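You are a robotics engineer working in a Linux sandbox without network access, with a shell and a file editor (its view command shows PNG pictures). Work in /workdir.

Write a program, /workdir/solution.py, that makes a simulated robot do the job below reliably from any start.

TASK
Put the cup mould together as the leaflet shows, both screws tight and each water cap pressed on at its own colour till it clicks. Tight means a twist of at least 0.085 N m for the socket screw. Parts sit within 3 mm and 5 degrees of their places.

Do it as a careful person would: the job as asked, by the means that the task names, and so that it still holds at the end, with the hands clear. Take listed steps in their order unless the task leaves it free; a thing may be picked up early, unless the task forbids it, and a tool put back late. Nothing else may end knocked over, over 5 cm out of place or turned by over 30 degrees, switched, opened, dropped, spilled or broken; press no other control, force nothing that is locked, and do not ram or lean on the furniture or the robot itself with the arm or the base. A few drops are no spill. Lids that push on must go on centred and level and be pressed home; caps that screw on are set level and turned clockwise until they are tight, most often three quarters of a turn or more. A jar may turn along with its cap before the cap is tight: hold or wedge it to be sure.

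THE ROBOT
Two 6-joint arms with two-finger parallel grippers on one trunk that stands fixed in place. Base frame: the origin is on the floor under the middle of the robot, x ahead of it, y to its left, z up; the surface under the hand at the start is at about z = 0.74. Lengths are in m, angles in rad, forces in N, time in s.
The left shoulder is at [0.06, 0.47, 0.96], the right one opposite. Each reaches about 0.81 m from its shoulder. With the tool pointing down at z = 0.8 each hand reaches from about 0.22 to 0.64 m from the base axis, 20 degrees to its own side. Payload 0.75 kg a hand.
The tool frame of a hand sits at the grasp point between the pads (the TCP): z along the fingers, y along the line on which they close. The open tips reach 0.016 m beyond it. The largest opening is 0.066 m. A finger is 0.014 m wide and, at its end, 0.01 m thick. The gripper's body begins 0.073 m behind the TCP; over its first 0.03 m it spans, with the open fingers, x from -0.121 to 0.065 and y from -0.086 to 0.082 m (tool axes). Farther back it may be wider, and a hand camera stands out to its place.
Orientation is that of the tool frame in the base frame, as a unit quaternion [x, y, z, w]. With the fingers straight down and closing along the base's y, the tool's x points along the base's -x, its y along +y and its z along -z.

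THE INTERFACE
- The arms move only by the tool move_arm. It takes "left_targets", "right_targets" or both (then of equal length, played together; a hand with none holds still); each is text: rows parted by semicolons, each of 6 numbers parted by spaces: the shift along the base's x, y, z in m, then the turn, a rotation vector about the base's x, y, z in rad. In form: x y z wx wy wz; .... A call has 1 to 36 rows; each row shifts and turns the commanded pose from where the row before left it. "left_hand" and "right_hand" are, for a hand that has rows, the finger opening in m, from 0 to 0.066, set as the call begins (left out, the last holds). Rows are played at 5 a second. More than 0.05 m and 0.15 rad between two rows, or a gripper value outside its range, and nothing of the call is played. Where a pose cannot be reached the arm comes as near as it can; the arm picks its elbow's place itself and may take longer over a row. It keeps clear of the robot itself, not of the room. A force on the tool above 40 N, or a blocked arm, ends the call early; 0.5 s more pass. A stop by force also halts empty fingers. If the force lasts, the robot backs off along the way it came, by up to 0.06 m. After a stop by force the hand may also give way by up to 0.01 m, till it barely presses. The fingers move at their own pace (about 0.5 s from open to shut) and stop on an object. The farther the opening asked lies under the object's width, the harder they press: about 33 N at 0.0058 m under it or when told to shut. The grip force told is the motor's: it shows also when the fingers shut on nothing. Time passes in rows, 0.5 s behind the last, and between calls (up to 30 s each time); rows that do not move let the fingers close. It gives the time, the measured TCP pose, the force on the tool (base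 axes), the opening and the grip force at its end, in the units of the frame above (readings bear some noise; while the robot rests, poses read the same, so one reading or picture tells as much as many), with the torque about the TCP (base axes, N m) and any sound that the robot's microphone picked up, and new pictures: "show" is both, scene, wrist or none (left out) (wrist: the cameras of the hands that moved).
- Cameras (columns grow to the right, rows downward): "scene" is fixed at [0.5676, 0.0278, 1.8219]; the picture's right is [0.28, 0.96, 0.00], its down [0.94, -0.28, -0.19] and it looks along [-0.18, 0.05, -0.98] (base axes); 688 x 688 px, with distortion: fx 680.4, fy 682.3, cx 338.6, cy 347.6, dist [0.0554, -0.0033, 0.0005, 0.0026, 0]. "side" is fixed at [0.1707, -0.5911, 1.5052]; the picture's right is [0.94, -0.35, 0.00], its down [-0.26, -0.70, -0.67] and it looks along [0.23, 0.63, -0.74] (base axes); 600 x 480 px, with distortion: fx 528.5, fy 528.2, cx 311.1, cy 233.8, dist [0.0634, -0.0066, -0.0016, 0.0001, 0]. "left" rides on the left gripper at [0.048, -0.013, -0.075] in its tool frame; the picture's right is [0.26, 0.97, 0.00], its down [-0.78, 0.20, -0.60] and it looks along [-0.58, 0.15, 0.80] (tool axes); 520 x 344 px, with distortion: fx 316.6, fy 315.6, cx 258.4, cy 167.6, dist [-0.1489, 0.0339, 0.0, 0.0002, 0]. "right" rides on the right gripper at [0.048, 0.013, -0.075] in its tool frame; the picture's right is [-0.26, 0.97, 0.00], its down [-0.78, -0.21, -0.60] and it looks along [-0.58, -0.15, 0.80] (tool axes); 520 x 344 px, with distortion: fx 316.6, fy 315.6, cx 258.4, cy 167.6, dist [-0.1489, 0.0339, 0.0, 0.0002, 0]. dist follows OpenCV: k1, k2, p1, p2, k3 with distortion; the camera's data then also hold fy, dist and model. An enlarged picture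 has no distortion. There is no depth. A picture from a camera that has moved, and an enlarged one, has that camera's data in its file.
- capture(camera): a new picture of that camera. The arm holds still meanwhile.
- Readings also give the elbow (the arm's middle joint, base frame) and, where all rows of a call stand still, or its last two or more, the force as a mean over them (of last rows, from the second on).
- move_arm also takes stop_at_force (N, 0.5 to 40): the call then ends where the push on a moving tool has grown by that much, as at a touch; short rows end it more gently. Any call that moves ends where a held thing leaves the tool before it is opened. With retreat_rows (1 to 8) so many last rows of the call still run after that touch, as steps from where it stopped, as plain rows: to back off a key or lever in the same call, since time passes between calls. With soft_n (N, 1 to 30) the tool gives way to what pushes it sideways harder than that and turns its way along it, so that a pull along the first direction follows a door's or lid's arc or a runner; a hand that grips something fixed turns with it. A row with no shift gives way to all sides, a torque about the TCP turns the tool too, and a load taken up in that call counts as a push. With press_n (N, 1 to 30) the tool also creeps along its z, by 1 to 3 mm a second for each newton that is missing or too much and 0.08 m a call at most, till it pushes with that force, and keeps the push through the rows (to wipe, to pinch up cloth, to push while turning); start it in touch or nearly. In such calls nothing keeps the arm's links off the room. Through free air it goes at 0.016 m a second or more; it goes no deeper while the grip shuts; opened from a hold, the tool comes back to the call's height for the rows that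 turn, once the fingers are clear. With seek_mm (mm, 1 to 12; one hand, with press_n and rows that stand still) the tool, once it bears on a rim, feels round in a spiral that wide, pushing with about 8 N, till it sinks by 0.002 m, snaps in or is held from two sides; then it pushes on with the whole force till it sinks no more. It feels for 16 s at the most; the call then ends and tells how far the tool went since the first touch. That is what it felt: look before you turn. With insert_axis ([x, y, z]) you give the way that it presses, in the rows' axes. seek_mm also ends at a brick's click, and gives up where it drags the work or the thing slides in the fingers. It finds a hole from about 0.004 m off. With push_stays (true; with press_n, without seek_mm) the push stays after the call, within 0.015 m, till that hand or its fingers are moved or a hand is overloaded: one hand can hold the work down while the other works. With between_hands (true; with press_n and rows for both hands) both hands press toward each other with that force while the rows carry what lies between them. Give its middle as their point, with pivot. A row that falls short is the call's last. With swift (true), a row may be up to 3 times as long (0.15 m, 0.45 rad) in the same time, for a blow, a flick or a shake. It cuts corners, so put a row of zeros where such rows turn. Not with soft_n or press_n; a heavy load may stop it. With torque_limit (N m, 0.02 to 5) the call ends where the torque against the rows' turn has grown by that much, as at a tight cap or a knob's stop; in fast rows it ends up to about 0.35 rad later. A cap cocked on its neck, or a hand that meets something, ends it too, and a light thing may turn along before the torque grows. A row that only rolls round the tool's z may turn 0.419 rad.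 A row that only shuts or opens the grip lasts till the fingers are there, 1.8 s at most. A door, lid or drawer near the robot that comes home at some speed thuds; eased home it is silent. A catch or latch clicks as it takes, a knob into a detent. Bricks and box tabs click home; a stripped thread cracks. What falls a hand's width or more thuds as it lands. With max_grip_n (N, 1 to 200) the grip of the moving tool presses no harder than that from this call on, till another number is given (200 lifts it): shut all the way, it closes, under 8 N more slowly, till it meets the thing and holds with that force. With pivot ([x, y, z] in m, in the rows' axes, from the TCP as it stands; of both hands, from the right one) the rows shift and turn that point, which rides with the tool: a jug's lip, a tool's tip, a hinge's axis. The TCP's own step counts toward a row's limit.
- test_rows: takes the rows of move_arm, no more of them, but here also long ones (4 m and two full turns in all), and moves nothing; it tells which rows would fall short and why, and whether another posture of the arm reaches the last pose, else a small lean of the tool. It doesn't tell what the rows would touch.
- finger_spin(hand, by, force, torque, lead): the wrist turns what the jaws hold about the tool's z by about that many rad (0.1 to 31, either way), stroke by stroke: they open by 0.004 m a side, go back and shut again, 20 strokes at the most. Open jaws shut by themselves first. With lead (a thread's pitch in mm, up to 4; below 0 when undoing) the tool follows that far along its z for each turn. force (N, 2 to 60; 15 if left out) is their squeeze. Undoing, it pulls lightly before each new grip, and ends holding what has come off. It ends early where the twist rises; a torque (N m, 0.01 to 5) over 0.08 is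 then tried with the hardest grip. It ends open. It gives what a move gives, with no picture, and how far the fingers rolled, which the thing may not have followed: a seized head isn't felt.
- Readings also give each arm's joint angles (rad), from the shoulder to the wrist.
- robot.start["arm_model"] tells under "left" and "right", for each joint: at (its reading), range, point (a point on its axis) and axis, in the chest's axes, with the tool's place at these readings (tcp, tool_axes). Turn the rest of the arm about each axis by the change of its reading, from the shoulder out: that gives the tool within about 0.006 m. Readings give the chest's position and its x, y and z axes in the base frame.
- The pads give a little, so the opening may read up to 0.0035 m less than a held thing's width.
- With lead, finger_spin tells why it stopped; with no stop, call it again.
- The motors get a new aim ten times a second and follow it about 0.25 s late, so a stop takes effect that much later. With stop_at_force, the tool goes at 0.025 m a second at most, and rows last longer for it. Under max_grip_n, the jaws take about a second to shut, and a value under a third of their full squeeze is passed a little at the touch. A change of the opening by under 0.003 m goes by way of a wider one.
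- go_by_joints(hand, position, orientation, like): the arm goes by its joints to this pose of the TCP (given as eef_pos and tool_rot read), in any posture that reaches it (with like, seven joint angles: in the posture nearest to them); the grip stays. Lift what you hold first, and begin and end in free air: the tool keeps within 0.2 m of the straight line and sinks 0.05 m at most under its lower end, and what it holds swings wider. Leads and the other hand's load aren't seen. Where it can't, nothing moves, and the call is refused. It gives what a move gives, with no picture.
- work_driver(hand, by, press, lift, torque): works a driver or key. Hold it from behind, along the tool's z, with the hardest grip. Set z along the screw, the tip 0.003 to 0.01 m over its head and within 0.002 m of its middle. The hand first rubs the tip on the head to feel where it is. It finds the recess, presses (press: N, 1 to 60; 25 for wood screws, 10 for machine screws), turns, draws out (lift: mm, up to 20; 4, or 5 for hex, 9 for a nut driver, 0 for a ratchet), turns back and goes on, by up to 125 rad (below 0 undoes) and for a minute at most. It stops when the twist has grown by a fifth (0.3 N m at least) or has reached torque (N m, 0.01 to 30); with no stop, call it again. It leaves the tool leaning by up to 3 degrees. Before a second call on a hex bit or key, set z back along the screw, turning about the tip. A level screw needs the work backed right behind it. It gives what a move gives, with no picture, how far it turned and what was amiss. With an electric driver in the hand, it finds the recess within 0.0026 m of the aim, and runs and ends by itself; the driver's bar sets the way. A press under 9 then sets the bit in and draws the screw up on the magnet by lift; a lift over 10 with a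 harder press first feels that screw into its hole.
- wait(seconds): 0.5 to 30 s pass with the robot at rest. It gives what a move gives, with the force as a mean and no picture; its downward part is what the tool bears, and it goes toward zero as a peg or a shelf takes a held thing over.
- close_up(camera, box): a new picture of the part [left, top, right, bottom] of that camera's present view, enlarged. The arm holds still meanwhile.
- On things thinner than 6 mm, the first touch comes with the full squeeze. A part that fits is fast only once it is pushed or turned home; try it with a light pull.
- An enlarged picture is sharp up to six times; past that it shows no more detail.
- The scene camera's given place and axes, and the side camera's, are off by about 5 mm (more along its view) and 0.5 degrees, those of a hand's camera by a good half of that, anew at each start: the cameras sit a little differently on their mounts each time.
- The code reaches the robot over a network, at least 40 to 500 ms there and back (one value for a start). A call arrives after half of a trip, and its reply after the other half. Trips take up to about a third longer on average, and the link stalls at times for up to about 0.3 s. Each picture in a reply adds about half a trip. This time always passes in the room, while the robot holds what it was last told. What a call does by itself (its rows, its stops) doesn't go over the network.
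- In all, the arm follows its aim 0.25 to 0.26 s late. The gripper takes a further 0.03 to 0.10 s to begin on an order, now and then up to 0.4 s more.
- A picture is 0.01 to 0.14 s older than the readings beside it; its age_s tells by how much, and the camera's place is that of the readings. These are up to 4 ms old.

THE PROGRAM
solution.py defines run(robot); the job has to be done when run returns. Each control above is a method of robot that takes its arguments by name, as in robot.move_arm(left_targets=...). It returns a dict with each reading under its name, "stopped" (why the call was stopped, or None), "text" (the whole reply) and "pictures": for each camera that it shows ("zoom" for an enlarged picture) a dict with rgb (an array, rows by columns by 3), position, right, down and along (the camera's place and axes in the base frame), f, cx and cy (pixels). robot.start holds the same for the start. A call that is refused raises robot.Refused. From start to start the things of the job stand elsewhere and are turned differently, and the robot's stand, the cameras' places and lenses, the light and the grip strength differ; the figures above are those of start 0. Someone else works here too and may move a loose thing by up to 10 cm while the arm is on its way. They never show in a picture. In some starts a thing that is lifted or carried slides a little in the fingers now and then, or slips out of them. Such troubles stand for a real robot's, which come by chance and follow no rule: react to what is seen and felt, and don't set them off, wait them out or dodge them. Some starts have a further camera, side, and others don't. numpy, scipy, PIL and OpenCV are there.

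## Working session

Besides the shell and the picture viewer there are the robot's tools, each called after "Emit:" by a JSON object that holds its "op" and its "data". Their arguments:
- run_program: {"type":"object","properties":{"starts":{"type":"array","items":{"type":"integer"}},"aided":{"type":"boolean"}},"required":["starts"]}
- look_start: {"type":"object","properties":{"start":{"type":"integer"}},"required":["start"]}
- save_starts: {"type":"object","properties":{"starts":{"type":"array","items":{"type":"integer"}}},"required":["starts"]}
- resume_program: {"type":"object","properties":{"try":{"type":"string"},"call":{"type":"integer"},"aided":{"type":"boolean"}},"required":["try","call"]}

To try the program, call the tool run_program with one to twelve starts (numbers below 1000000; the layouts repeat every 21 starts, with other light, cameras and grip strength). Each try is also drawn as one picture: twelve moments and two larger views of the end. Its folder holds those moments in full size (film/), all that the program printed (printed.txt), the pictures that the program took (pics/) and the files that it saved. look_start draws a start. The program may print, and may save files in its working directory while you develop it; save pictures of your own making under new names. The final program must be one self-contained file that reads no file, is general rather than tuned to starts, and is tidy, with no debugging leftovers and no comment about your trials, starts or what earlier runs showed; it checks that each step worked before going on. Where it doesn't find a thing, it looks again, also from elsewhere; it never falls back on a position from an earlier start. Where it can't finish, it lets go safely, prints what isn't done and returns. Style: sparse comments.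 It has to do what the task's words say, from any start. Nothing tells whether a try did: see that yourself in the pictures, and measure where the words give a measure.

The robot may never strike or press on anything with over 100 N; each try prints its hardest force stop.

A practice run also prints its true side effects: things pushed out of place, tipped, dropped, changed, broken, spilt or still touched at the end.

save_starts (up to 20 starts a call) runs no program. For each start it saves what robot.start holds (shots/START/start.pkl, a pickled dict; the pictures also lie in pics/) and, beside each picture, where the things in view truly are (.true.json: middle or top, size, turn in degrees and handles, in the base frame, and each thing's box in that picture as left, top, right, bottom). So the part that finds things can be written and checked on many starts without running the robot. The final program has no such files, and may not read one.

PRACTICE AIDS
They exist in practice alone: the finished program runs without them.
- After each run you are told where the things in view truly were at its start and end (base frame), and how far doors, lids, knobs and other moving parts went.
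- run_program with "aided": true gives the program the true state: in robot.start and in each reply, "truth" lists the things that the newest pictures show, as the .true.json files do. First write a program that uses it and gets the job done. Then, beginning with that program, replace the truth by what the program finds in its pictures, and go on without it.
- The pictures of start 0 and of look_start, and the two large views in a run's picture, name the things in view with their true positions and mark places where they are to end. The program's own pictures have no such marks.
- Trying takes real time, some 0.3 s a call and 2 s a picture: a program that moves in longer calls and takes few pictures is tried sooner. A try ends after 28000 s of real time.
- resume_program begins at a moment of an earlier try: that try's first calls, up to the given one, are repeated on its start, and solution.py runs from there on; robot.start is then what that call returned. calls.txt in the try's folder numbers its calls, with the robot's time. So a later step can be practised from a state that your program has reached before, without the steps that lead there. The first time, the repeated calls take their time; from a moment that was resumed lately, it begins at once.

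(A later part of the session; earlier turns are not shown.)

```bash
cd /workdir && cat src/job.py; cat dev/main.py dev/build.py dev/log.py
```

```text
THREAD_TURNS, PITCH = 4, 0.001
# The twist is reckoned from the motors, so it must read well over the 0.085 N m that are asked for.
TIGHT, AMPLE = 0.2, 0.27
SIXTH, PLAY = np.radians([60, 8])


class Job(Fitter):
    """Builds the mould in the leaflet's order."""

    def __init__(self, robot):
        super().__init__(robot)
        self.planner = self.key_plan = self.worker = self.key_yaw = self.was = self.unread = None
        self.seated, self.places, self.strokes = [], [], 0

    def run_in(self, screw):
        """Turns the screw down by strokes of the whole hand about its axis, till the fingers slide on it."""
        arm, hold, yaws = self.planner.strokes(screw)
        log("run in", arm.side, np.degrees(hold.lean), np.degrees(yaws[[0, -1]]), hold.tool[:3, 3])  #D
        plate, opening = self.world.top(), hold.openings[0]
        place, screw.heading, firm = (inv(plate.T) @ screw.T)[:, 3], None, False

        def at(yaw, height=0.0):
            screw.T[:2, 3] = (plate.T @ place)[:2]
            return upright(yaw, [*screw.T[:2, 3], TABLE + SCREW_HOME + height]) @ hold.tool

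        self.travel(arm, arm.way_up(at(yaws[0], 0.012)), opening)
        arm.opening, arm.retreat = opening, (0.02, 0)
        for _ in range(50):
            left = 2 * np.pi * THREAD_TURNS - screw.turned
            screw.T[2, 3] = TABLE + SCREW_HOME + PITCH * max(left / 2 / np.pi, 0)
            view, head = self.sight(arm, screw), apply(screw.T, 0.021 * UP)
            if left < 0:
                near, before = arm.enlarge(view, head, 0.03), screw.heading
                keep("socket", CALLS[3], screw.T.copy(), near)  #D
                screw.heading, clear = socket_heading(near, screw.T, [arm.own_fingers()])
                log("   heading", np.degrees(screw.heading).round(1), round(clear, 2))  #D
                if firm and before is not None and abs(wrap(6 * (screw.heading - before))) < 1:
                    self.seated.append(screw)
                    log("NOTE seated", np.degrees(screw.turned).round())  #D
                    return self.withdraw(arm)
            height = max(screw.T[2, 3] - TABLE - SCREW_HOME - 0.001, 0.0007)
            arm.line(at(yaws[0], height + 0.001), 0.004)
            n = arm.settle(at(yaws[0], height), head, SNUG * (1, 1, 0.8, 1, 1, 1), 4 if left > 0 else 7)
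            arm.relax(0)
            log("   shut", n, arm.width, (small_motion(arm.tool() @ inv(at(yaws[0])), head) * 1e3).round(1))  #D
            yaw, bite = yaws[0], 0.0065 < arm.width < 0.0108
            firm = bite and (arm.tool() - at(yaw, height))[2, 3] < 0.0016
            if bite:
                span = left + 0.6 if left >= 0 else SIXTH / 2 + 0.01
                arm.go([at(y, height) for y in yaws[1:] if yaws[0] - y < span], free=False)
                yaw -= wrap(yaws[0] - yaw_of(arm.tool() @ inv(hold.tool)) - 2) + 2
                screw.turned += yaws[0] - yaw
            log("   turned", np.degrees(screw.turned).round(), arm.width, arm.read("contact_force"), arm.read("wrist_torque"), (small_motion(arm.tool() @ inv(at(yaw)), head) * 1e3).round(1))  #D
            arm.relax(opening)
            arm.go([at(yaw, 0.006), *(at(y, 0.012) for y in np.linspace(yaw, yaws[0], 2 + int((yaws[0] - yaw) / 0.14)))])
        raise Trouble("the screw does not run down")

    def hand_over(self, giver, hold):
        taker = self.other(giver)
        self.travel(giver, [self.planner.meeting(giver, taker, hold) @ inv(giver.grip)])
        giver.check_grip(giver.view())
        stance = Stance(0, HALF_TURN, hold.openings[0], LOOK_BACK, (0, 0))
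        self.take(giver.load, Plan(0, taker, hold, stance, stance))

    def fetch_key(self):
        """Gives the arm that holds the key ready for work."""
        key = self.world.one("key")
        if not any(arm.load for arm in self.arms):
            self.key_plan, self.worker = self.planner.key_plans(self.seated)
            log("key", self.key_plan.arm.side, np.degrees(self.key_plan.hold.lean), self.key_plan.take, self.worker and np.degrees(self.worker[1].lean))  #D
            self.wanted, self.key_yaw = key, yaw_of(key.T @ self.key_plan.take.turn)
            self.take(key, self.key_plan)
        if self.worker and self.key_plan.arm.load:
            self.hand_over(self.key_plan.arm, self.worker[1])
        return next(arm for arm in self.arms if arm.load)

    def tighten(self, screw):
        """Turns the seated screw on with the key, a little at a time, till the twist has risen or the stroke ends."""
        def twist():
            shaft = (arm.held() - arm.tool())[:3, 3] * (1, 1, 0)
            return (arm.read("wrist_torque") - np.cross(shaft, arm.read("contact_force")))[2]

        arm = self.fetch_key()
        yaws = self.planner.key_stroke(arm, arm.hold, screw)[1]
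        self.strokes += 1
        if yaws is None or self.strokes > 24:
            raise Trouble("the key does not get the screw tight")
        start = yaws[0] - (yaws[0] - screw.heading) % SIXTH
        heads = [upright(yaw, apply(screw.T, SCREW * UP)) for yaw in np.arange(start, yaws[-1] - 0.01, -PLAY / 2)]
        log("stroke", np.degrees([yaws[0], start, yaws[-1]]).round())  #D
        self.travel(arm, arm.way_up(raised(heads[0], 0.025) @ inv(arm.grip)))
        arm.go([raised(heads[0], 0.025) @ pose(rz(turn)) @ inv(arm.grip) for turn in (PLAY / 2, PLAY, PLAY, PLAY / 2, 0)])
        idle = twist()
        log("   idle", round(idle, 3), arm.read("wrist_torque"))  #D
        self.sight(arm)
        arm.retreat = (0.02, 0)
        self.peck(arm, screw, heads[0], heads[::5] + heads[-1:])
        depth, self.unread = (arm.held() - heads[0])[2, 3], screw
        for head in heads[2:]:
            arm.go([raised(head, depth) @ inv(arm.grip)], free=False, push=4.0)
            screw.twist = twist() - idle
            log("   turned", round(screw.twist, 3), self.off(arm, head), arm.read("contact_force"), arm.read("wrist_torque"), arm.width)  #D
            if screw.twist > AMPLE or wrap(yaw_of(arm.held()) - yaw_of(head)) > 0.045:
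                break
        log("NOTE twist", round(screw.twist, 2), np.degrees(start - yaw_of(head)).round())  #D
        self.ease_out(arm)
        self.withdraw(arm)

    def ease_out(self, arm):
        """Takes the twist off the key and wiggles it out of the socket."""
        arm.relax()
        start = arm.held()
        turns = np.r_[0.6 * PLAY, [1.2 * PLAY] * 2, 1.2 * PLAY + 0.05 * np.sin(np.arange(17) * np.pi / 2)]
        heights = np.r_[0, 0, 0, np.linspace(0, 0.01, 17)]
        poses = [raised(start, height) @ pose(rz(turn)) @ inv(arm.grip) for turn, height in zip(turns, heights)]
        arm.go(poses[:3], free=False)
        log("   turned back", self.off(arm, start), arm.read("contact_force"), arm.read("wrist_torque"), arm.width)  #D
        arm.go(poses[3:], free=False)
        log("   eased out", self.off(arm, start), arm.read("contact_force"), arm.read("wrist_torque"), arm.width)  #D

    def read_socket(self, screw):
        """Reads the heading of the screw's socket, for the next stroke of the key."""
        arm, head = min(self.arms, key=lambda a: a.load is not None), apply(screw.T, SCREW * UP)
        self.park(self.other(arm))
        vantages = list(self.vantages(arm, head, [self.other(arm).tool()]))
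        if not vantages:
            raise Trouble("no way to see the screw")
        self.travel(arm, [min(vantages, key=lambda v: v[1][2] / (v[1] @ v[1]))[0]], OPEN)
        near = arm.enlarge(self.sight(arm, screw), head, 0.03)
        keep("socket", CALLS[3], screw.T.copy(), near)  #D
        screw.heading, self.unread = socket_heading(near, screw.T, [])[0], None
        log("NOTE heading", np.degrees(screw.heading).round(1))  #D

    def return_key(self):
        arm, stance, holder = self.key_plan.arm, self.key_plan.take, self.world.one("holder")
        if not arm.load:
            self.hand_over(self.other(arm), self.key_plan.hold)
        key, home = arm.load, upright(self.key_yaw, apply(holder.T, IN_HOLDER[:3, 3]))
        mouth = raised(home, (HOLDER - KEY_FOOT) * MM)
        self.travel(arm, arm.way_up(raised(mouth, 0.02) @ inv(arm.grip)))
        self.sight(arm)
        arm.retreat = stance.way
        self.peck(arm, holder, mouth, [home])
        self.lower(arm, home)
        self.park(self.other(arm))
        self.let_go(arm, stance, home)
        self.look_at(arm, key)
        self.wanted = None
        self.withdraw(arm)

    def carry_out(self, move):
        arm, thing = move.plan.arm, move.thing
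        log(thing.kind, arm.side, np.degrees(move.plan.hold.lean).round(), [(round(s.cost, 1), round(yaw_of(s.turn), 2), *np.round([s.opening, s.back, *s.way], 3).tolist()) for s in move.plan[3:]], thing.T[:3, 3], move.goal[:3, 3], move.final)  #D
        self.wanted, self.was = thing, Thing(thing.kind, thing.T)
        arm.mishaps[thing.kind, move.plan.hold.lean] += 1
        self.take(thing, move.plan)
        (self.fit if move.final else self.stand)(arm, move.plan.put, move.goal)
        arm.mishaps[thing.kind, move.plan.hold.lean] -= 1
        self.wanted = None

    def free_hands(self):
        """Takes the hands away from the work, and sets down the part that they still hold."""
        for arm in self.out[:]:
            if arm.load and arm.lost_load():
                arm.load.T, arm.load = arm.held(), None
            if not arm.load:
                arm.relax(max(arm.opening, arm.width))
            self.withdraw(arm)
        for arm in self.arms:
            if arm.load and arm.load.loose:
                self.stand(arm, *self.planner.refuge(arm))
                self.wanted = None

    def recover(self):
        """Clears the hands and finds again the thing that they were at."""
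        self.free_hands()
        world, thing = self.world, self.wanted
        if thing and not any(arm.load for arm in self.arms):
            if thing.kind == "key":
                self.clear_view()
                whole = world.picture("scene")
                world.find_key(whole, world.tiles("scene", whole))
            elif thing in world.things and not thing.placed:
                world.things.remove(thing)
                world.upset.add(thing.kind)
                world.lost = [self.was, thing]
                world.on_mould = gap(np.r_[thing.middle[:2], TABLE][None], [world.one("base").body])[0] < 0.02
                self.places = [t.middle for t in world.lost][:1 + (np.linalg.norm(thing.middle - self.was.middle) > 0.08)]
            self.wanted = None
        if world.missing() and not any(arm.load for arm in self.arms):
            self.search(self.places)
            world.on_mould = True

    def next_move(self, stage):
        """Where there seems to be no way to a part, its place is doubted."""
        try:
            return self.planner.next_move(stage)
        except Trouble:
            for thing in self.planner.waiting(STEPS[stage].kind)[-1:]:
                self.wanted = self.was = thing
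                self.world.not_there.append(thing)
            raise

    def advance(self, stage):
        """Takes the next action of this step of the leaflet; False when none is left."""
        screws = [t for t in self.world.things if t.kind == "screw" and t.placed]
        loose, slack = [t for t in screws if t not in self.seated], [t for t in screws if t.twist < TIGHT]
        if self.planner.goals(STEPS[stage].kind):
            self.carry_out(self.next_move(stage))
        elif loose:
            self.run_in(loose[0])
        elif self.unread in slack:
            self.read_socket(self.unread)
        elif slack:
            self.tighten(slack[0])
        elif any(arm.load for arm in self.arms):
            self.return_key()
        else:
            return False
        return True

    def assemble(self):
        for stage in range(len(STEPS)):
            troubles, troubled, busy = 0, False, True
            while busy:
                try:
                    if troubled:
                        self.recover()
                    troubled = False
                    busy = self.advance(stage)
                except Trouble as trouble:
                    log("TROUBLE", trouble)  #D
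                    troubles, troubled = troubles + 1, True
                    if troubles > 9:
                        raise

    def prepare(self):
        self.clear_view()
        self.world.find_parts(*self.world.find_fixtures("scene"))
        log("missing", self.world.missing())  #D
        for arm in self.arms:
            self.calibrate(arm)
        self.search()
        self.planner = Planner(self.world, self.arms)

    def work(self):
        try:
            self.prepare()
            self.assemble()
        except Trouble as trouble:
            log("NOTE gave up:", trouble)
            self.free_hands()
        for arm in self.out[:]:
            self.park(arm)


def run(robot):
    LOGFILE.append(open("log.txt", "w"))
    robot = Counted(robot)
    try:
        job = Job(robot)
        WORLD.append(job.world)
        job.work()
    except Exception:
        traceback.print_exc(file=LOGFILE[0])
        NOTES.append(traceback.format_exc()[-300:])
    log("NOTE end")
    dump()
    LOGFILE[0].close()
    print("\n".join(NOTES[-14:]))
import sys
main=sys.argv[1] if len(sys.argv)>1 else 'dev/main.py'
files=['dev/head.py']+[f'src/{n}.py' for n in('kin','shapes','parts','vision','find','world')]+['dev/log.py']+[f'src/{n}.py' for n in('arm','plan','order','scout','fitter','job')]+[main]
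s=''.join(open(f).read() for f in files)
open('solution.py','w').write(s); compile(s,'solution.py','exec')


import pickle, time, traceback
np.set_printoptions(precision=4, suppress=True, linewidth=200)
LOG, SNAPS, NOTES, WORLD, DATA = [], [], [], [], []
def dump():
    pickle.dump((LOG, SNAPS), open('log.pkl', 'wb'))
    pickle.dump(DATA, open('data.pkl', 'wb'))
def keep(*d):
    if len(DATA) < 170:
        DATA.append([dict(jpg=cv2.imencode('.jpg', x.rgb, [cv2.IMWRITE_JPEG_QUALITY, 93])[1], T=x.T, f=x.f, c=x.c, dist=x.dist) if isinstance(x, View) else x for x in d])
CALLS = [0, 0.0, time.time(), 0]
LOGFILE = []
def log(*a):
    head = f"[{CALLS[0]} p{CALLS[3]} {CALLS[1]:.0f}s {time.time() - CALLS[2]:.0f}r {time.process_time():.0f}c]"
    print(head, *a, flush=True, file=LOGFILE[0] if LOGFILE else None)
    if str(a[0]).startswith(("TROUBLE", "NOTE")):
        NOTES.append(head + " " + " ".join(map(str, a))[:110])
def snapshot(arm):
    w = WORLD[0]
    SNAPS.append(dict(p=CALLS[3], side=arm.side, q=arm.q, errors=arm.errors.copy(), cov=arm.cov.copy(), mount=arm.mount, width=arm.width,
                      load=w.things.index(arm.load) if arm.load in w.things else None, grip=arm.grip, tool=arm.tool(),
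                      things=[(t.kind, t.T.copy(), t.placed) for t in w.things], corrections=dict(w.corrections)))
TRUTH = {}
def tell_truth(kind):
    for x in TRUTH.get("last", []):
        if {"collar": "locating", "ring": "stripper ring", "red cap": "red water", "blue cap": "blue water"}.get(kind, kind) in x["name"]:
            log("      TRUE", {k: v for k, v in x.items() if k not in ("box", "handles")})
class Late(Exception): pass
class Counted:
    def __init__(s, robot):
        s.robot, s.start, s.Refused = robot, robot.start, robot.Refused
        s.seen = {}
    def __getattr__(s, name):
        def f(**k):
            CALLS[0] += 1
            if time.time() - CALLS[2] > 5400: raise Late()
            r = getattr(s.robot, name)(**k)
            if r.get("truth"): TRUTH["last"] = r["truth"]
            CALLS[1] = r.get("t", CALLS[1])
            CALLS[3] += bool(r.get("pictures"))
            if name not in ("capture", "close_up"):
                odd = [l for l in r["text"].split("\n") if not l.startswith(("t:", "left_", "right_", "chest", "stops so far")) and "joints allow" not in l]
                if odd: log("      TEXT", " | ".join(odd)[:300])
            for x in r.get("truth") or []:
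                if "screw" in x["name"] and x["foot_top_z"][0] > 0.8:
                    key = tuple(np.round(x["centre"][:2], 2)); val = (x["foot_top_z"], x.get("yaw"))
                    if s.seen.get(key) != val and x["foot_top_z"][0] < 0.815: s.seen[key] = val; log("      TRUTH", x["centre"], x["foot_top_z"], x.get("yaw"))
            return r
        return f
```

```bash
cd /workdir && cat src/scout.py; cat dev/x_drop.py dev/mock2.py
```

```text
PARKING = (0.92, 1.5, -1.4)
STAR = np.vstack([np.eye(3), -np.eye(3)])
ROUGH = np.array([0.001, 0.001, 0.001, 1e-4, 1e-4, 1e-4])


def cloud(arm, poses):
    """Points on the forearm, the hand and its load, in all these poses."""
    P = [hand_points(arm.side, OPEN, 20)]
    if arm.load:
        P += [apply(arm.grip, s.skin[::4]) for s in arm.load.solids]
    forearms = [np.linspace(*chain(arm.side, q)[1][2:4], 13) for q in ik(arm.side, np.array(poses))]
    return np.vstack([*apply_each(np.array(poses), np.vstack(P)), *(np.vstack(forearms)[:, None] + 0.04 * STAR)])


def well_apart(vantages, count):
    """The poses of those vantages that, between them, fix a point best."""
    sights = [(T, (np.eye(3) - np.outer(ray, ray) / (ray @ ray)) / (ray @ ray)) for T, ray in vantages]
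    groups = combinations(sights[::1 + len(sights) // (24 if count > 2 else 200)], min(count, len(sights)))
    return [T for T, _ in min(groups, key=lambda g: np.trace(np.linalg.inv(sum(s for _, s in g) + 0.1 * np.eye(3))))]


class Scout:
    """Moves both arms about the table, and looks with them."""

    def __init__(self, robot):
        self.robot = robot
        self.world = World(robot)
        self.arms = [Arm(robot, side) for side in ("left", "right")]
        self.out = list(self.arms)

    def other(self, arm):
        return self.arms[1 - self.arms.index(arm)]

    def clearance(self, arm, poses):
        P, other = cloud(arm, poses), self.other(arm)
        beside = cKDTree(cloud(other, [other.tool()])).query(P)[0].min() - 0.015
        return min(gap(P, self.world.bodies(arm.load)).min(), beside)

    def route(self, arm, T):
        """A way up to travelling height and across to T that is within reach and clear of things."""
        up = arm.way_up(arm.tool())
        a, b = arm.polar(up[-1]), arm.polar(T)
        choices = [[]] + [[np.r_[c[0], r, c[2:]] for c in (a, b)] for r in (0.5, 0.43, 0.36)]
        choices += [[np.r_[(a[0] + b[0]) / 2, 0.3, a[2], (a[3] + b[3]) / 2, 0]]]
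        choices += [[np.r_[c[0], r, c[2] + rise, c[3], 0] for c in (a, b)] for r, rise in ((0.4, 0), (0.27, 0.03))]
        least = min(0.012, self.clearance(arm, [up[-1], T]) - 0.002)
        for via in choices:
            across = np.array(arm.sweep(a, *via, b))
            if arm.reaches(across[:-1]).all() and self.clearance(arm, across) > least:
                return up[1:] + list(across[:-1]) + [T]
            log("   barred", a.round(2), b.round(2), arm.reaches(across[:-1]).mean().round(2), arm.joints(across)[:, 4].min().round(2), round(self.clearance(arm, across), 3), round(least, 3))  #D
        raise Trouble(f"no way for the {arm.side} arm")

    def travel(self, arm, way, opening=None):
        """Goes to the upper end of the way, and down it."""
        other = self.other(arm)
        if other in self.out and not other.load:
            self.park(other)
        self.out = [arm] + [other] * (other in self.out)
        arm.go(self.route(arm, way[-1]) + way[-2::-1], opening)

    def park(self, arm, bearing=PARKING[0]):
        arm.go(self.route(arm, arm.folded(bearing)))
        self.out = [a for a in self.out if a is not arm] + [arm] * (bearing < 0)

    def clear_view(self):
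        """Parks each arm where it hides least of the table from the scene camera."""
        eye = np.array(self.robot.start["pictures"]["scene"]["position"])
        for arm in sorted(self.arms, key=lambda a: a not in self.out):
            bearing = min(PARKING, key=lambda b: arm.shadow(arm.folded(b), eye) + 0.02 * PARKING.index(b))
            if arm in self.out or bearing != PARKING[0]:
                self.park(arm, bearing)

    def lookout(self, arm, point, turn, lean, distance=None):
        """A pose at travelling height from which the hand's camera looks at the point, or as near as it gets."""
        bearing = np.arctan2(*(point - SHOULDER[arm.side])[1::-1])
        R = tool_rot(bearing + turn, lean)
        eye, along = R @ arm.mount[:3, 3], R @ rot((0, 0.1, 0)) @ arm.mount[:3, 2]
        distance = distance or np.hypot(*along[:2]) * (point[2] - TRAVEL - eye[2]) / along[2]
        return arm.ascent(pose(R, [*(point - eye)[:2] - distance * along[:2] / np.hypot(*along[:2]), TRAVEL]), 0)[0]

    def calibrate(self, arm):
        world, views = self.world, []
        centre = world.one("base").middle
        own = min((t.middle for t in world.things if t.loose), key=lambda p: abs(p[1] - 0.8 * SHOULDER[arm.side][1]))
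        for point, turn, lean in ((own, 0, 0), (centre, 0, 0.05), (centre, 0.7, 0.15), (centre, -0.7, 0.15), (centre, 0, 0.4)):
            T = self.lookout(arm, point, turn, lean)
            if arm.reaches(T):
                self.travel(arm, [T], OPEN)
                views.append(arm.view())
        arm.calibrate_mount(views)
        bodies = world.bodies(world.one("leaflet"))
        shares = [arm.locate(view, bodies, doubt=0.0003) for view in views[1:] + views[:1]]
        if sum(share > 0.55 for share in shares) < 2:
            raise Trouble(f"the {arm.side} hand's camera does not find the mould")
        for view in views:
            view.T = arm.tool(view.q) @ arm.mount
            world.look_with_hand(view, arm.own_fingers(view.q))

    def look_round(self, place, turn=0.0):
        """Looks at what stands round this place on the table with a hand's camera."""
        point, options = np.r_[place[:2], TABLE], []
        for arm, lean in product(self.arms, (0.3, 0.5, 0.7, 0.9)):
            T = self.lookout(arm, point, turn, lean)
            if arm.reaches(T) and self.clearance(arm, [T]) > 0.02:
                x, y, z = apply(inv(T @ arm.mount), point)
                options.append((np.hypot(x / z, y / z + 0.1) + 0.2 * lean + 0.2 * (arm not in self.out), arm, T))
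        if options:
            _, arm, T = min(options, key=first)
            self.travel(arm, [T], OPEN)
            view = arm.view()
            arm.locate(view, self.world.bodies(self.world.one("leaflet")), doubt=0.001)
            self.world.look_with_hand(view, arm.own_fingers())

    def look_from_above(self):
        self.clear_view()
        self.world.look_again("scene")

    def search(self, places=()):
        """Looks for the missing parts: at the likely places, then from the scene camera, then all over the table."""
        world = self.world
        sweep = [np.array([x, y]) for k, y in enumerate(np.arange(-0.45, 0.5, 0.18)) for x in (0.33, 0.5, 0.65)[::(-1) ** k]]
        looks = [partial(self.look_round, place, turn) for turn in (0, 0.8, -0.8) for place in places]
        looks[len(places):len(places)] = [self.look_from_above] * bool(places)
        for look in looks + [partial(self.look_round, place) for place in sweep]:
            if world.missing():
                known = world.things[:]
                look()
                for thing in [t for t in world.things if t not in known and t.kind in world.upset and t.round]:
                    self.examine(thing)

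    def examine(self, thing):
        """Makes sure, in enlarged pictures from several sides, of a part that may have fallen over."""
        world, point, looks = self.world, thing.middle, []
        found = [(arm, list(self.vantages(arm, point, [self.other(arm).folded(PARKING[0])], thing))) for arm in self.arms]
        arm, vantages = max(found, key=lambda f: len(f[1]) + 5 * (f[0] in self.out))
        for post in well_apart(vantages, 3):
            self.travel(arm, [post], OPEN)
            view = arm.view()
            arm.locate(view, world.bodies(thing, world.one("leaflet")), doubt=0.001)
            near = arm.enlarge(view, point, 0.16)
            near.white = table_colour(view, [arm.own_fingers(), *world.bodies()])
            looks.append((near, arm.own_fingers()))
            keep("examine", CALLS[3], thing.kind, thing.T.copy(), arm.own_fingers()[1], arm.width, near.white, near)  #D
        if looks:
            score, T = world.best_posture(thing, looks)
            log("NOTE examined", thing.kind, round(score, 2), Thing(thing.kind, T).middle, T[:3, 2].round(2))  #D
            tell_truth(thing.kind)  #D
            if score > 0.33:
                thing.T = T
            else:
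                world.things.remove(thing)
                world.not_there.append(thing)

    def look_at(self, arm, thing, reach=9):
        """Sets a standing part's place right from the hand's picture."""
        world, view = self.world, arm.view()
        others = world.bodies(thing, world.one("leaflet"))
        arm.locate(view, [*others, thing.body], doubt=0.001)
        others += [arm.own_fingers(), self.other(arm).own_fingers()]
        T = slide(view, thing.solids, thing.T, others, reach, 0.004 if self.other(arm).load is thing else 1e-6)
        score = match(view, thing.solids, T, others)[0]
        log("   seen", thing.kind, round(score, 2), ((T - thing.T)[:3, 3] * 1e3).round(1))  #D
        if score < 0.36:
            world.not_there.append(Thing(thing.kind, thing.T))
            raise Trouble(f"the {thing.kind} is not where it was")
        thing.T = T

    def sight(self, arm, but=None):
        """Takes a picture at the mould, and from it the places of the hand, its load and the top plate."""
        view, things = arm.view(), self.world.things
        if arm.load:
            arm.check_grip(view)
        fixed = [t for t in things if t is not but and (t.placed or t.kind in ("base", "rack", "holder"))]
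        hiding = [t.body for t in things if t.kind != "leaflet" and t not in fixed]
        arm.locate(view, [t.body for t in fixed], [*hiding, self.other(arm).own_fingers()])
        top = self.world.top()
        if top.loose and top is not but:
            others = [*self.world.bodies(top), arm.own_fingers()]
            D, seen, _ = align(view, [top.body], others, top.T[:3, 3], [4e-4, 4e-4, 1e-6, 1e-6, 1e-6, 0.002], (3, 2, 2))
            if seen > 0.6:
                top.T = D @ top.T
            log("   top", round(seen, 2), ((top.T - self.world.one("base").T)[:2, 3] * 1e3).round(2))  #D
        return view

    def vantages(self, arm, point, poses, but=None):
        """The poses, clear of the other hand in these poses, from which the point shows; each with its line of sight."""
        other = self.other(arm)
        taken, bodies = cKDTree(cloud(other, poses)), self.world.bodies(other.load, but)
        for turn, lean, distance in product(np.linspace(-1.2, 1.2, 9), (0.2, 0.45, 0.7, 0.9), (0.15, 0.22, 0.28, 0.34, 0.42)):
            T = self.lookout(arm, point, turn, lean, distance)
            eye, (x, y, z) = (T @ arm.mount)[:3, 3], apply(inv(T @ arm.mount), point)
            if abs(x) < 0.25 * z and -0.4 * z < y < 0.15 * z and strain(arm, T) < 5:
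                P, marks = cloud(arm, [T]), point + np.outer((0.002, 0.015), UP)
                if taken.query(P)[0].min() > 0.04 and gap(P, bodies).min() > 0.02:
                    if not hidden(marks, eye, [*bodies, other.own_fingers(), (fingers(OPEN, 3.0), T)]).any():
                        yield T, point - eye

    def posts(self, arm, point, poses):
        """Two vantages from which the other hand sees where something is."""
        found = list(self.vantages(self.other(arm), point, [*poses, *arm.way_up(arm.tool(), *arm.retreat)]))
        log("   posts", len(found), [((T @ self.other(arm).mount)[:3, 3] - point).round(2) for T in well_apart(found, 2)])  #D
        return well_apart(found, 2)

    def watch(self, arm, target, point, posts):
        """Measures, with the other hand's camera, how the load stands to the target at the point; False if unseen."""
        helper, thing, world, looks = self.other(arm), arm.load, self.world, []
        arm.feel_load()
        thing.T = arm.held()
        for post in posts:
            if np.linalg.norm((helper.tool() - post)[:3, 3]) > 0.01:
                self.travel(helper, [post], OPEN)
            view, hands = helper.view(), [arm.own_fingers(), helper.own_fingers()]
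            helper.locate(view, world.bodies(thing, world.one("leaflet")), [thing.body, *hands], 0.0005)
            near = helper.enlarge(view, (point + thing.T[:3, 3]) / 2 + 0.01 * UP, 0.065)
            D, seen, _ = pinpoint(near, [target.body], [*world.bodies(target), *hands], point, np.diag(ROUGH) ** 2)
            log("   target", round(seen, 2), (small_motion(D, point)[:3] * 1e3).round(2))  #D
            if seen > 0.3:
                view.T, near.T = inv(D) @ view.T, inv(D) @ near.T
            looks += [(picture, [*world.bodies(thing), *hands]) for picture in (view, near)[thing.kind != "key":]]
            keep("watch", CALLS[3], target.kind, target.T.copy(), thing.kind, thing.T.copy(), None, arm.own_fingers()[1], arm.width, view, near)  #D
        thing.T, score = track(looks, *thing.body) if looks else (thing.T, 1.0)
        arm.grip = inv(arm.tool()) @ thing.T
        posts.reverse()
        return score > 0.3


IDS = {0: [np.float64(0.5676), np.float64(0.0278), np.float64(1.8219)], 1: [np.float64(0.5506), np.float64(0.1097), np.float64(1.7809)], 2: [np.float64(0.0373), np.float64(-0.1479), np.float64(1.7948)], 3: [np.float64(0.7737), np.float64(-0.4568), np.float64(1.6075)], 4: [np.float64(0.0651), np.float64(-0.0329), np.float64(2.1362)], 5: [np.float64(0.0011), np.float64(0.0978), np.float64(2.1664)], 6: [np.float64(0.7487), np.float64(-0.0826), np.float64(1.7522)], 7: [np.float64(-0.205), np.float64(0.1316), np.float64(2.1255)], 8: [np.float64(0.3426), np.float64(0.0292), np.float64(1.791)], 9: [np.float64(0.7017), np.float64(0.0123), np.float64(2.1526)], 10: [np.float64(0.2757), np.float64(0.124), np.float64(1.7927)], 11: [np.float64(0.4645), np.float64(0.2686), np.float64(1.8202)], 12: [np.float64(0.0921), np.float64(-0.7109), np.float64(1.4083)], 13: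 [np.float64(0.3222), np.float64(0.2844), np.float64(1.8522)], 14: [np.float64(0.0939), np.float64(0.0793), np.float64(1.7722)], 15: [np.float64(0.0293), np.float64(0.0844), np.float64(1.7797)], 16: [np.float64(0.1698), np.float64(0.1697), np.float64(1.8335)], 17: [np.float64(0.0727), np.float64(-0.0189), np.float64(1.7979)], 18: [np.float64(0.3312), np.float64(-0.1533), np.float64(1.7292)], 19: [np.float64(0.6035), np.float64(-0.1176), np.float64(1.8496)]}
EXPERIMENTS = {0: ["screw", "core", "insert", "bush", "pillar", "blue cap", "screw"], 2: ["insert", "screw", "pillar", "blue cap", "core", "bush"],
               3: ["core", "pillar", "bush", "screw", "insert", "red cap"], 10: ["pillar", "bush", "screw", "core", "red cap", "insert"],
               14: ["bush", "blue cap", "insert", "screw", "pillar", "core"]}


def drop(job, kind):
    planner, world = job.planner, job.world
    thing = min((t for t in planner.waiting(kind) if not t.fallen), key=lambda t: planner.take_cost(t, world.bodies(t)))
    plan = planner.direct(thing, planner.goals(kind)[0], world.bodies(thing))[0]
    if plan.cost > 40:
        plan = planner.aside(thing).plan
    arm, was = plan.arm, Thing(kind, thing.T)
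    job.wanted, job.was = thing, was
    job.take(thing, plan)
    tool = raised(was.T, 0.045 if kind == "pillar" else 0.035) @ inv(arm.grip)
    sign = 1 if np.random.default_rng(CALLS[0]).random() < 0.5 else -1
    tilted = [motion(np.r_[0, 0, 0, s * 0.4 * tool[:3, 0]], apply(tool, PINCH)) @ tool for s in (sign, -sign)]
    tool = next((T for T in tilted if arm.reaches(T) and job.clearance(arm, [T]) > 0.004), tool)
    arm.line(tool, 0.015)
    thing.T, arm.load = arm.held(), None
    arm.set_fingers(0.066)
    arm.retreat = (0.02, 0)
    log("NOTE dropped", kind, was.T[:3, 3])


def stand_up(job, kind):
    planner, world = job.planner, job.world
    for attempt in range(4):
        try:
            job.recover()
            if kind in world.missing():
                raise Trouble("not found")
            while fallen := [t for t in planner.waiting(kind) if t.fallen]:
                thing, goal = fallen[0], planner.goals(kind)[0]
                plan, cost = planner.direct(thing, goal, world.bodies(thing))
                log("direct", round(plan.cost, 1), round(cost, 1))
                move = None
                if cost > 2 * DETOUR and thing not in planner.laid:
                    planner.laid.append(thing)
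                    move = planner.turn_round(thing)
                    log("turn round", move and round(move.plan.cost, 1))
                move = move or planner.detour(thing, goal)
                if not move:
                    log("NOTE no way", kind)
                    return
                job.carry_out(move)
                tell_truth(kind)
            log("NOTE stands", kind, attempt)
            return
        except Trouble as trouble:
            log("TROUBLE", trouble)
            tell_truth(kind)
            if str(trouble) == "not found":
                break
    job.free_hands()
    job.wanted = None
    COUNT[kind] = sum(t.kind == kind for t in world.things)


def run(robot):
    LOGFILE.append(open("log.txt", "w"))
    robot = Counted(robot)
    start = min(IDS, key=lambda i: np.linalg.norm(np.subtract(IDS[i], robot.start["pictures"]["scene"]["position"])))
    try:
        job = Job(robot)
        WORLD.append(job.world)
        if start in EXPERIMENTS:
            job.prepare()
            for kind in EXPERIMENTS[start]:
                if time.time() - CALLS[2] < 3300:
                    try:
                        drop(job, kind)
                    except (Trouble, ValueError, AttributeError) as trouble:
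                        log("TROUBLE", trouble)
                    stand_up(job, kind)
                    dump()
        else:
            job.work()
    except Exception:
        traceback.print_exc(file=LOGFILE[0])
        NOTES.append(traceback.format_exc()[-300:])
    import resource; log("NOTE end", resource.getrusage(resource.RUSAGE_SELF).ru_maxrss // 1024)
    dump()
    LOGFILE[0].close()
    print("\n".join(NOTES[-10:]))
# dry run of the job's logic: ideal arms, no real vision
import sys
exec(open('dev/p1.py').read().split("if __name__")[0]); exec(''.join(open(f'src/{n}.py').read() for n in('scout','fitter','job')))
GIVE=GIVE*0; BAND=BAND*1e-3
def align(view,bodies,fixed,pivot,spread,*a,**k): return np.eye(4),0.9,np.eye(6)*1e-8
def match(*a): return 0.8,1.0,(0,0)
def pinpoint(view,bodies,others,pivot,doubt): return np.eye(4),0.9,doubt
HEAD=[0.3]
def socket_heading(*a):
    if 'read_socket' in [f.name for f in traceback.extract_stack()]: HEAD[0]-=0.3
    return HEAD[0]%(np.pi/3),0.5
def slide(view,solids,T,*a): return T
def track(looks,solids,T): return T,0.6
def table_colour(*a): return np.ones(3)
World.best_posture=lambda s,t,looks:(0.6,t.T)
World.picture=lambda *a,**k:None
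World.tiles=lambda *a:None
World.find_key=lambda *a:None
World.look_again=lambda s,*a:s.find_parts()
World.look_with_hand=lambda s,*a:s.missing() and s.find_parts()
Arm.locate=lambda *a,**k:0.9
Arm.calibrate_mount=lambda *a:None
Arm.learn_friction=lambda *a:None
orub=Arm.rub
def rub(s,point,push,radius,shift=np.zeros(3)):
    orub(s,point,push,radius,shift)
    if s.load and radius>=0.001 and push<9: s.line(raised(s.tool(),-0.006))
Arm.rub=rub
otake=Job.take
def take(s,thing,plan): s.robot.robot.w=plan.hold.width; otake(s,thing,plan)
Job.take=take
class Ears(Arm):
    pass
orub2=Arm.rub
def rub2(s,point,push,*a):
    orub2(s,point,push,*a); s.clicks+=push==10
Arm.rub=rub2
def dump(): pass
class Mock:
    Refused=RuntimeError
    def __init__(s,i,fails=()):
        s.start=pickle.load(open(f'shots/{i}/start.pkl','rb')); s.r=dict(s.start); s.r['text']=''; s.n=0; s.fails=fails; s.w=0.01
        s.aim={a:fk(a,np.delete(s.r[a+'_joint angles'],2)*JOINT_SIGN[a]) for a in('left','right')}
    def move_arm(s,**k):
        s.r=dict(s.r); s.n+=1; s.r['stopped']=None; s.r['pictures']={}
        for a in s.aim:
            if a+'_targets' in k:
                rows=k[a+'_targets'].split(';'); assert len(rows)<=36
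                for row in rows:
                    x=np.array(row.split(),float); assert np.linalg.norm(x[:3])<=.05 and np.linalg.norm(x[3:])<=.15
                    s.aim[a]=motion(x,s.aim[a][:3,3])@s.aim[a]
                s.r['t']+=len(rows)*.2+.5
                s.r[a+'_joint angles']=np.insert(ik(a,s.aim[a])*JOINT_SIGN[a],2,0)
                if a+'_hand' in k:
                    o=k[a+'_hand']; s.r[a+'_gripper_width']=o if o else (0.009 if 'run_in' in [f.name for f in traceback.extract_stack()] else s.w-.001)
                if k.get('torque_limit',9)<.12: s.r['stopped']='torque'
                if s.n in s.fails: s.r['stopped']='mock'; s.r[a+'_gripper_width']=0 if s.n%2 else s.r[a+'_gripper_width']
        return s.r
    def capture(s,camera): return {'pictures':{camera:s.start['pictures'][camera]}}
    def close_up(s,camera,box): return {'pictures':{'zoom':s.start['pictures'][camera]}}
i=int(sys.argv[1]); LOGFILE.append(open('my/mock.txt','w'))
robot=Counted(Mock(i,[int(a) for a in sys.argv[2:]])); job=Job(robot); WORLD.append(job.world); W0=mkworld(i)
def ff(s,camera): s.things=[Thing(t.kind,t.T) for t in W0.things]; s.red_side=1; return None,None
World.find_fixtures=ff
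count=[0]
def fp(s,*a,**k):
    count[0]+=1
    if count[0]%6==0:
        for kind in s.missing():
            s.things.append(Thing(kind,next(t.T for t in W0.things if t.kind==kind and all(np.abs(u.T-t.T).max()>1e-3 for u in s.things if u.kind==kind))))
World.find_parts=fp
exec(open('dev/x_drop.py').read())
RNG=np.random.default_rng(i)
def bp(s,t,looks):
    P=[T for T in s.postures(t.kind) if abs(T[2,2])<.9]
    return 0.6,pose(p=[*t.middle[:2],TABLE])@P[RNG.integers(len(P))]
World.best_posture=bp
job.prepare()
for kind in EXPERIMENTS[i]:
    drop(job,kind); stand_up(job,kind)
print('\n'.join(NOTES)); print(CALLS)
```

```bash
cd /workdir && export OMP_NUM_THREADS=1 OPENBLAS_NUM_THREADS=1 && cat src/kin.py && timeout 500 python3 dev/mock2.py 0 | tail -30; grep -n barred my/mock.txt | tail -12
```

```text
UP = np.array([0.0, 0.0, 1.0])
SHOULDER = {"left": np.array([0.06, 0.47, 0.96]), "right": np.array([0.06, -0.47, 0.96])}
JOINT_SIGN = {"left": np.array([-1, 1, 1, -1, 1, -1]), "right": np.ones(6)}
ELBOW = np.array([0.05955, 0.0, 0.3])
FOREARM, HAND = 0.3, 0.1997


def first(pair):
    return pair[0]


def rot(v):
    return Rotation.from_rotvec(np.asarray(v, float)).as_matrix()


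def rotvec(R):
    return Rotation.from_matrix(R).as_rotvec()


def rz(a):
    c, s = np.cos(a), np.sin(a)
    return np.array([[c, -s, 0], [s, c, 0], [0, 0, 1.0]])


def ry(a):
    c, s = np.cos(a), np.sin(a)
    return np.array([[c, 0, s], [0, 1.0, 0], [-s, 0, c]])


def pose(R=np.eye(3), p=(0, 0, 0)):
    T = np.eye(4)
    T[:3, :3], T[:3, 3] = R, p
    return T


def inv(T):
    return pose(T[:3, :3].T, -T[:3, :3].T @ T[:3, 3])


def apply(T, X):
    return np.asarray(X) @ T[:3, :3].T + T[:3, 3]


def apply_each(poses, X):
    return X @ np.swapaxes(poses[..., :3, :3], -1, -2) + poses[..., None, :3, 3]


def wrap(a):
    return (a + np.pi) % (2 * np.pi) - np.pi


def chain(side, q):
    """Tool pose, and a point on and the direction of each joint axis."""
    p, R = SHOULDER[side], np.eye(3)
    points, axes = [], []
    links = (None, ELBOW, FOREARM * UP, None, None, HAND * UP)
    for j, link in enumerate(links):
        pitch = j in (1, 2, 4)
        points.append(p)
        axes.append(R[:, 1 if pitch else 2])
        R = R @ (ry if pitch else rz)(q[j])
        if link is not None:
            p = p + R @ link
    return pose(R, p), np.array(points), np.array(axes)


def fk(side, q):
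    return chain(side, q)[0]


def jacobian(side, q):
    T, points, axes = chain(side, q)
    return np.vstack([np.cross(axes, T[:3, 3] - points).T, axes.T])


def wrist(side, T):
    return T[..., :3, 3] - HAND * T[..., :3, 2] - SHOULDER[side]


def ik(side, T):
    """The joint angles for a pose, or for each in an array of poses."""
    x, y, z = np.moveaxis(wrist(side, T), -1, 0)
    upper, bend = np.linalg.norm(ELBOW), np.arctan2(ELBOW[0], ELBOW[2])
    e = np.arccos(np.clip((x * x + y * y + z * z - upper ** 2 - FOREARM ** 2) / (2 * upper * FOREARM), -1, 1))
    q0 = np.arctan2(y, x)
    q1 = np.arctan2(np.hypot(x, y), z) - np.arctan2(FOREARM * np.sin(e), upper + FOREARM * np.cos(e)) - bend
    q2 = e + bend
    c0, s0, c, s = np.cos(q0), np.sin(q0), np.cos(q1 + q2), np.sin(q1 + q2)
    forearm = np.array([(c0 * c, s0 * c, -s), (-s0, c0, 0 * c), (c0 * s, s0 * s, c)])
    M = np.einsum("ij...,...jk->ik...", forearm, T[..., :3, :3])
    return np.stack([q0, q1, q2, np.arctan2(M[1, 2], M[0, 2]), np.arccos(np.clip(M[2, 2], -1, 1)),
                     np.arctan2(M[2, 1], -M[2, 0])], -1)


def tool_rot(heading, lean=0.0):
    """Fingers down, the hand camera looking toward heading, the fingers leaning out that way."""
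    return rz(heading) @ ry(np.pi - lean)
225:[190 p58 457s 16r 16c]    barred [ 0.88  0.48  0.93 -3.12  0.3 ] [-0.92  0.26  0.98  0.    0.  ] 0.94 1.28 0.05 0.012
226:[190 p58 457s 16r 16c]    barred [ 0.88  0.48  0.93 -3.12  0.3 ] [-0.92  0.26  0.98  0.    0.  ] 0.89 1.19 0.05 0.012
227:[190 p58 457s 16r 16c]    barred [ 0.88  0.48  0.93 -3.12  0.3 ] [-0.92  0.26  0.98  0.    0.  ] 0.98 1.09 0.05 0.012
228:[190 p58 457s 16r 16c]    barred [ 0.88  0.48  0.93 -3.12  0.3 ] [-0.92  0.26  0.98  0.    0.  ] 0.91 1.18 0.05 0.012
229:[190 p58 457s 16r 16c]    barred [ 0.88  0.48  0.93 -3.12  0.3 ] [-0.92  0.26  0.98  0.    0.  ] 0.84 1.19 0.05 0.012
232:[191 p58 458s 16r 17c]    barred [ 0.88  0.48  0.93 -3.12  0.3 ] [-0.92  0.26  0.98  0.    0.  ] 0.98 1.18 0.05 0.012
233:[191 p58 458s 16r 17c]    barred [ 0.88  0.48  0.93 -3.12  0.3 ] [-0.92  0.26  0.98  0.    0.  ] 0.96 1.28 0.05 0.012
234:[191 p58 458s 16r 17c]    barred [ 0.88  0.48  0.93 -3.12  0.3 ] [-0.92  0.26  0.98  0.    0.  ] 0.94 1.28 0.05 0.012
235:[191 p58 458s 16r 17c]    barred [ 0.88  0.48  0.93 -3.12  0.3 ] [-0.92  0.26  0.98  0.    0.  ] 0.89 1.19 0.05 0.012
236:[191 p58 458s 16r 17c]    barred [ 0.88  0.48  0.93 -3.12  0.3 ] [-0.92  0.26  0.98  0.    0.  ] 0.98 1.09 0.05 0.012
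237:[191 p58 458s 16r 17c]    barred [ 0.88  0.48  0.93 -3.12  0.3 ] [-0.92  0.26  0.98  0.    0.  ] 0.91 1.18 0.05 0.012
238:[191 p58 458s 16r 17c]    barred [ 0.88  0.48  0.93 -3.12  0.3 ] [-0.92  0.26  0.98  0.    0.  ] 0.84 1.19 0.05 0.012Traceback (most recent call last):
  File "/workdir/dev/mock2.py", line 80, in <module>
    drop(job,kind); stand_up(job,kind)
    ~~~~^^^^^^^^^^
  File "<string>", line 17, in drop
  File "/workdir/dev/mock2.py", line 30, in take
    def take(s,thing,plan): s.robot.robot.w=plan.hold.width; otake(s,thing,plan)
                                                             ~~~~~^^^^^^^^^^^^^^
  File "<string>", line 248, in take
  File "<string>", line 60, in travel
  File "<string>", line 65, in park
  File "<string>", line 54, in route
Trouble: no way for the right arm
```

```bash
cd /workdir && sed -n 195,224p my/mock.txt | cut -c1-220
```

```text
[187 p58 455s 14r 15c]       TEXT 
[187 p58 455s 14r 15c]    barred [ 0.88  0.48  0.93 -3.12  0.3 ] [-0.92  0.26  0.98  0.    0.  ] 0.98 1.18 0.05 0.012
[187 p58 455s 14r 15c]    barred [ 0.88  0.48  0.93 -3.12  0.3 ] [-0.92  0.26  0.98  0.    0.  ] 0.96 1.28 0.05 0.012
[187 p58 455s 14r 15c]    barred [ 0.88  0.48  0.93 -3.12  0.3 ] [-0.92  0.26  0.98  0.    0.  ] 0.94 1.28 0.05 0.012
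[187 p58 455s 14r 15c]    barred [ 0.88  0.48  0.93 -3.12  0.3 ] [-0.92  0.26  0.98  0.    0.  ] 0.89 1.19 0.05 0.012
[187 p58 455s 15r 15c]    barred [ 0.88  0.48  0.93 -3.12  0.3 ] [-0.92  0.26  0.98  0.    0.  ] 0.98 1.09 0.05 0.012
[187 p58 455s 15r 15c]    barred [ 0.88  0.48  0.93 -3.12  0.3 ] [-0.92  0.26  0.98  0.    0.  ] 0.91 1.18 0.05 0.012
[187 p58 455s 15r 15c]    barred [ 0.88  0.48  0.93 -3.12  0.3 ] [-0.92  0.26  0.98  0.    0.  ] 0.84 1.19 0.05 0.012
[187 p58 455s 15r 15c] TROUBLE no way for the right arm
[188 p58 456s 15r 15c]       TEXT 
[188 p58 456s 15r 15c]    barred [ 0.88  0.48  0.93 -3.12  0.3 ] [-0.92  0.26  0.98  0.    0.  ] 0.98 1.18 0.05 0.012
[188 p58 456s 15r 15c]    barred [ 0.88  0.48  0.93 -3.12  0.3 ] [-0.92  0.26  0.98  0.    0.  ] 0.96 1.28 0.05 0.012
[188 p58 456s 15r 15c]    barred [ 0.88  0.48  0.93 -3.12  0.3 ] [-0.92  0.26  0.98  0.    0.  ] 0.94 1.28 0.05 0.012
[188 p58 456s 15r 15c]    barred [ 0.88  0.48  0.93 -3.12  0.3 ] [-0.92  0.26  0.98  0.    0.  ] 0.89 1.19 0.05 0.012
[188 p58 456s 15r 16c]    barred [ 0.88  0.48  0.93 -3.12  0.3 ] [-0.92  0.26  0.98  0.    0.  ] 0.98 1.09 0.05 0.012
[188 p58 456s 15r 16c]    barred [ 0.88  0.48  0.93 -3.12  0.3 ] [-0.92  0.26  0.98  0.    0.  ] 0.91 1.18 0.05 0.012
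[188 p58 456s 15r 16c]    barred [ 0.88  0.48  0.93 -3.12  0.3 ] [-0.92  0.26  0.98  0.    0.  ] 0.84 1.19 0.05 0.012
[188 p58 456s 15r 16c] TROUBLE no way for the right arm
[189 p58 456s 15r 16c]       TEXT 
[189 p58 456s 15r 16c]    barred [ 0.88  0.48  0.93 -3.12  0.3 ] [-0.92  0.26  0.98  0.    0.  ] 0.98 1.18 0.05 0.012
[189 p58 456s 15r 16c]    barred [ 0.88  0.48  0.93 -3.12  0.3 ] [-0.92  0.26  0.98  0.    0.  ] 0.96 1.28 0.05 0.012
[189 p58 456s 15r 16c]    barred [ 0.88  0.48  0.93 -3.12  0.3 ] [-0.92  0.26  0.98  0.    0.  ] 0.94 1.28 0.05 0.012
[189 p58 456s 15r 16c]    barred [ 0.88  0.48  0.93 -3.12  0.3 ] [-0.92  0.26  0.98  0.    0.  ] 0.89 1.19 0.05 0.012
[189 p58 456s 15r 16c]    barred [ 0.88  0.48  0.93 -3.12  0.3 ] [-0.92  0.26  0.98  0.    0.  ] 0.98 1.09 0.05 0.012
[189 p58 456s 15r 16c]    barred [ 0.88  0.48  0.93 -3.12  0.3 ] [-0.92  0.26  0.98  0.    0.  ] 0.91 1.18 0.05 0.012
[189 p58 456s 15r 16c]    barred [ 0.88  0.48  0.93 -3.12  0.3 ] [-0.92  0.26  0.98  0.    0.  ] 0.84 1.19 0.05 0.012
[189 p58 456s 15r 16c] TROUBLE no way for the right arm
[190 p58 457s 15r 16c]       TEXT 
[190 p58 457s 15r 16c]    barred [ 0.88  0.48  0.93 -3.12  0.3 ] [-0.92  0.26  0.98  0.    0.  ] 0.98 1.18 0.05 0.012
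[190 p58 457s 15r 16c]    barred [ 0.88  0.48  0.93 -3.12  0.3 ] [-0.92  0.26  0.98  0.    0.  ] 0.96 1.28 0.05 0.012
```

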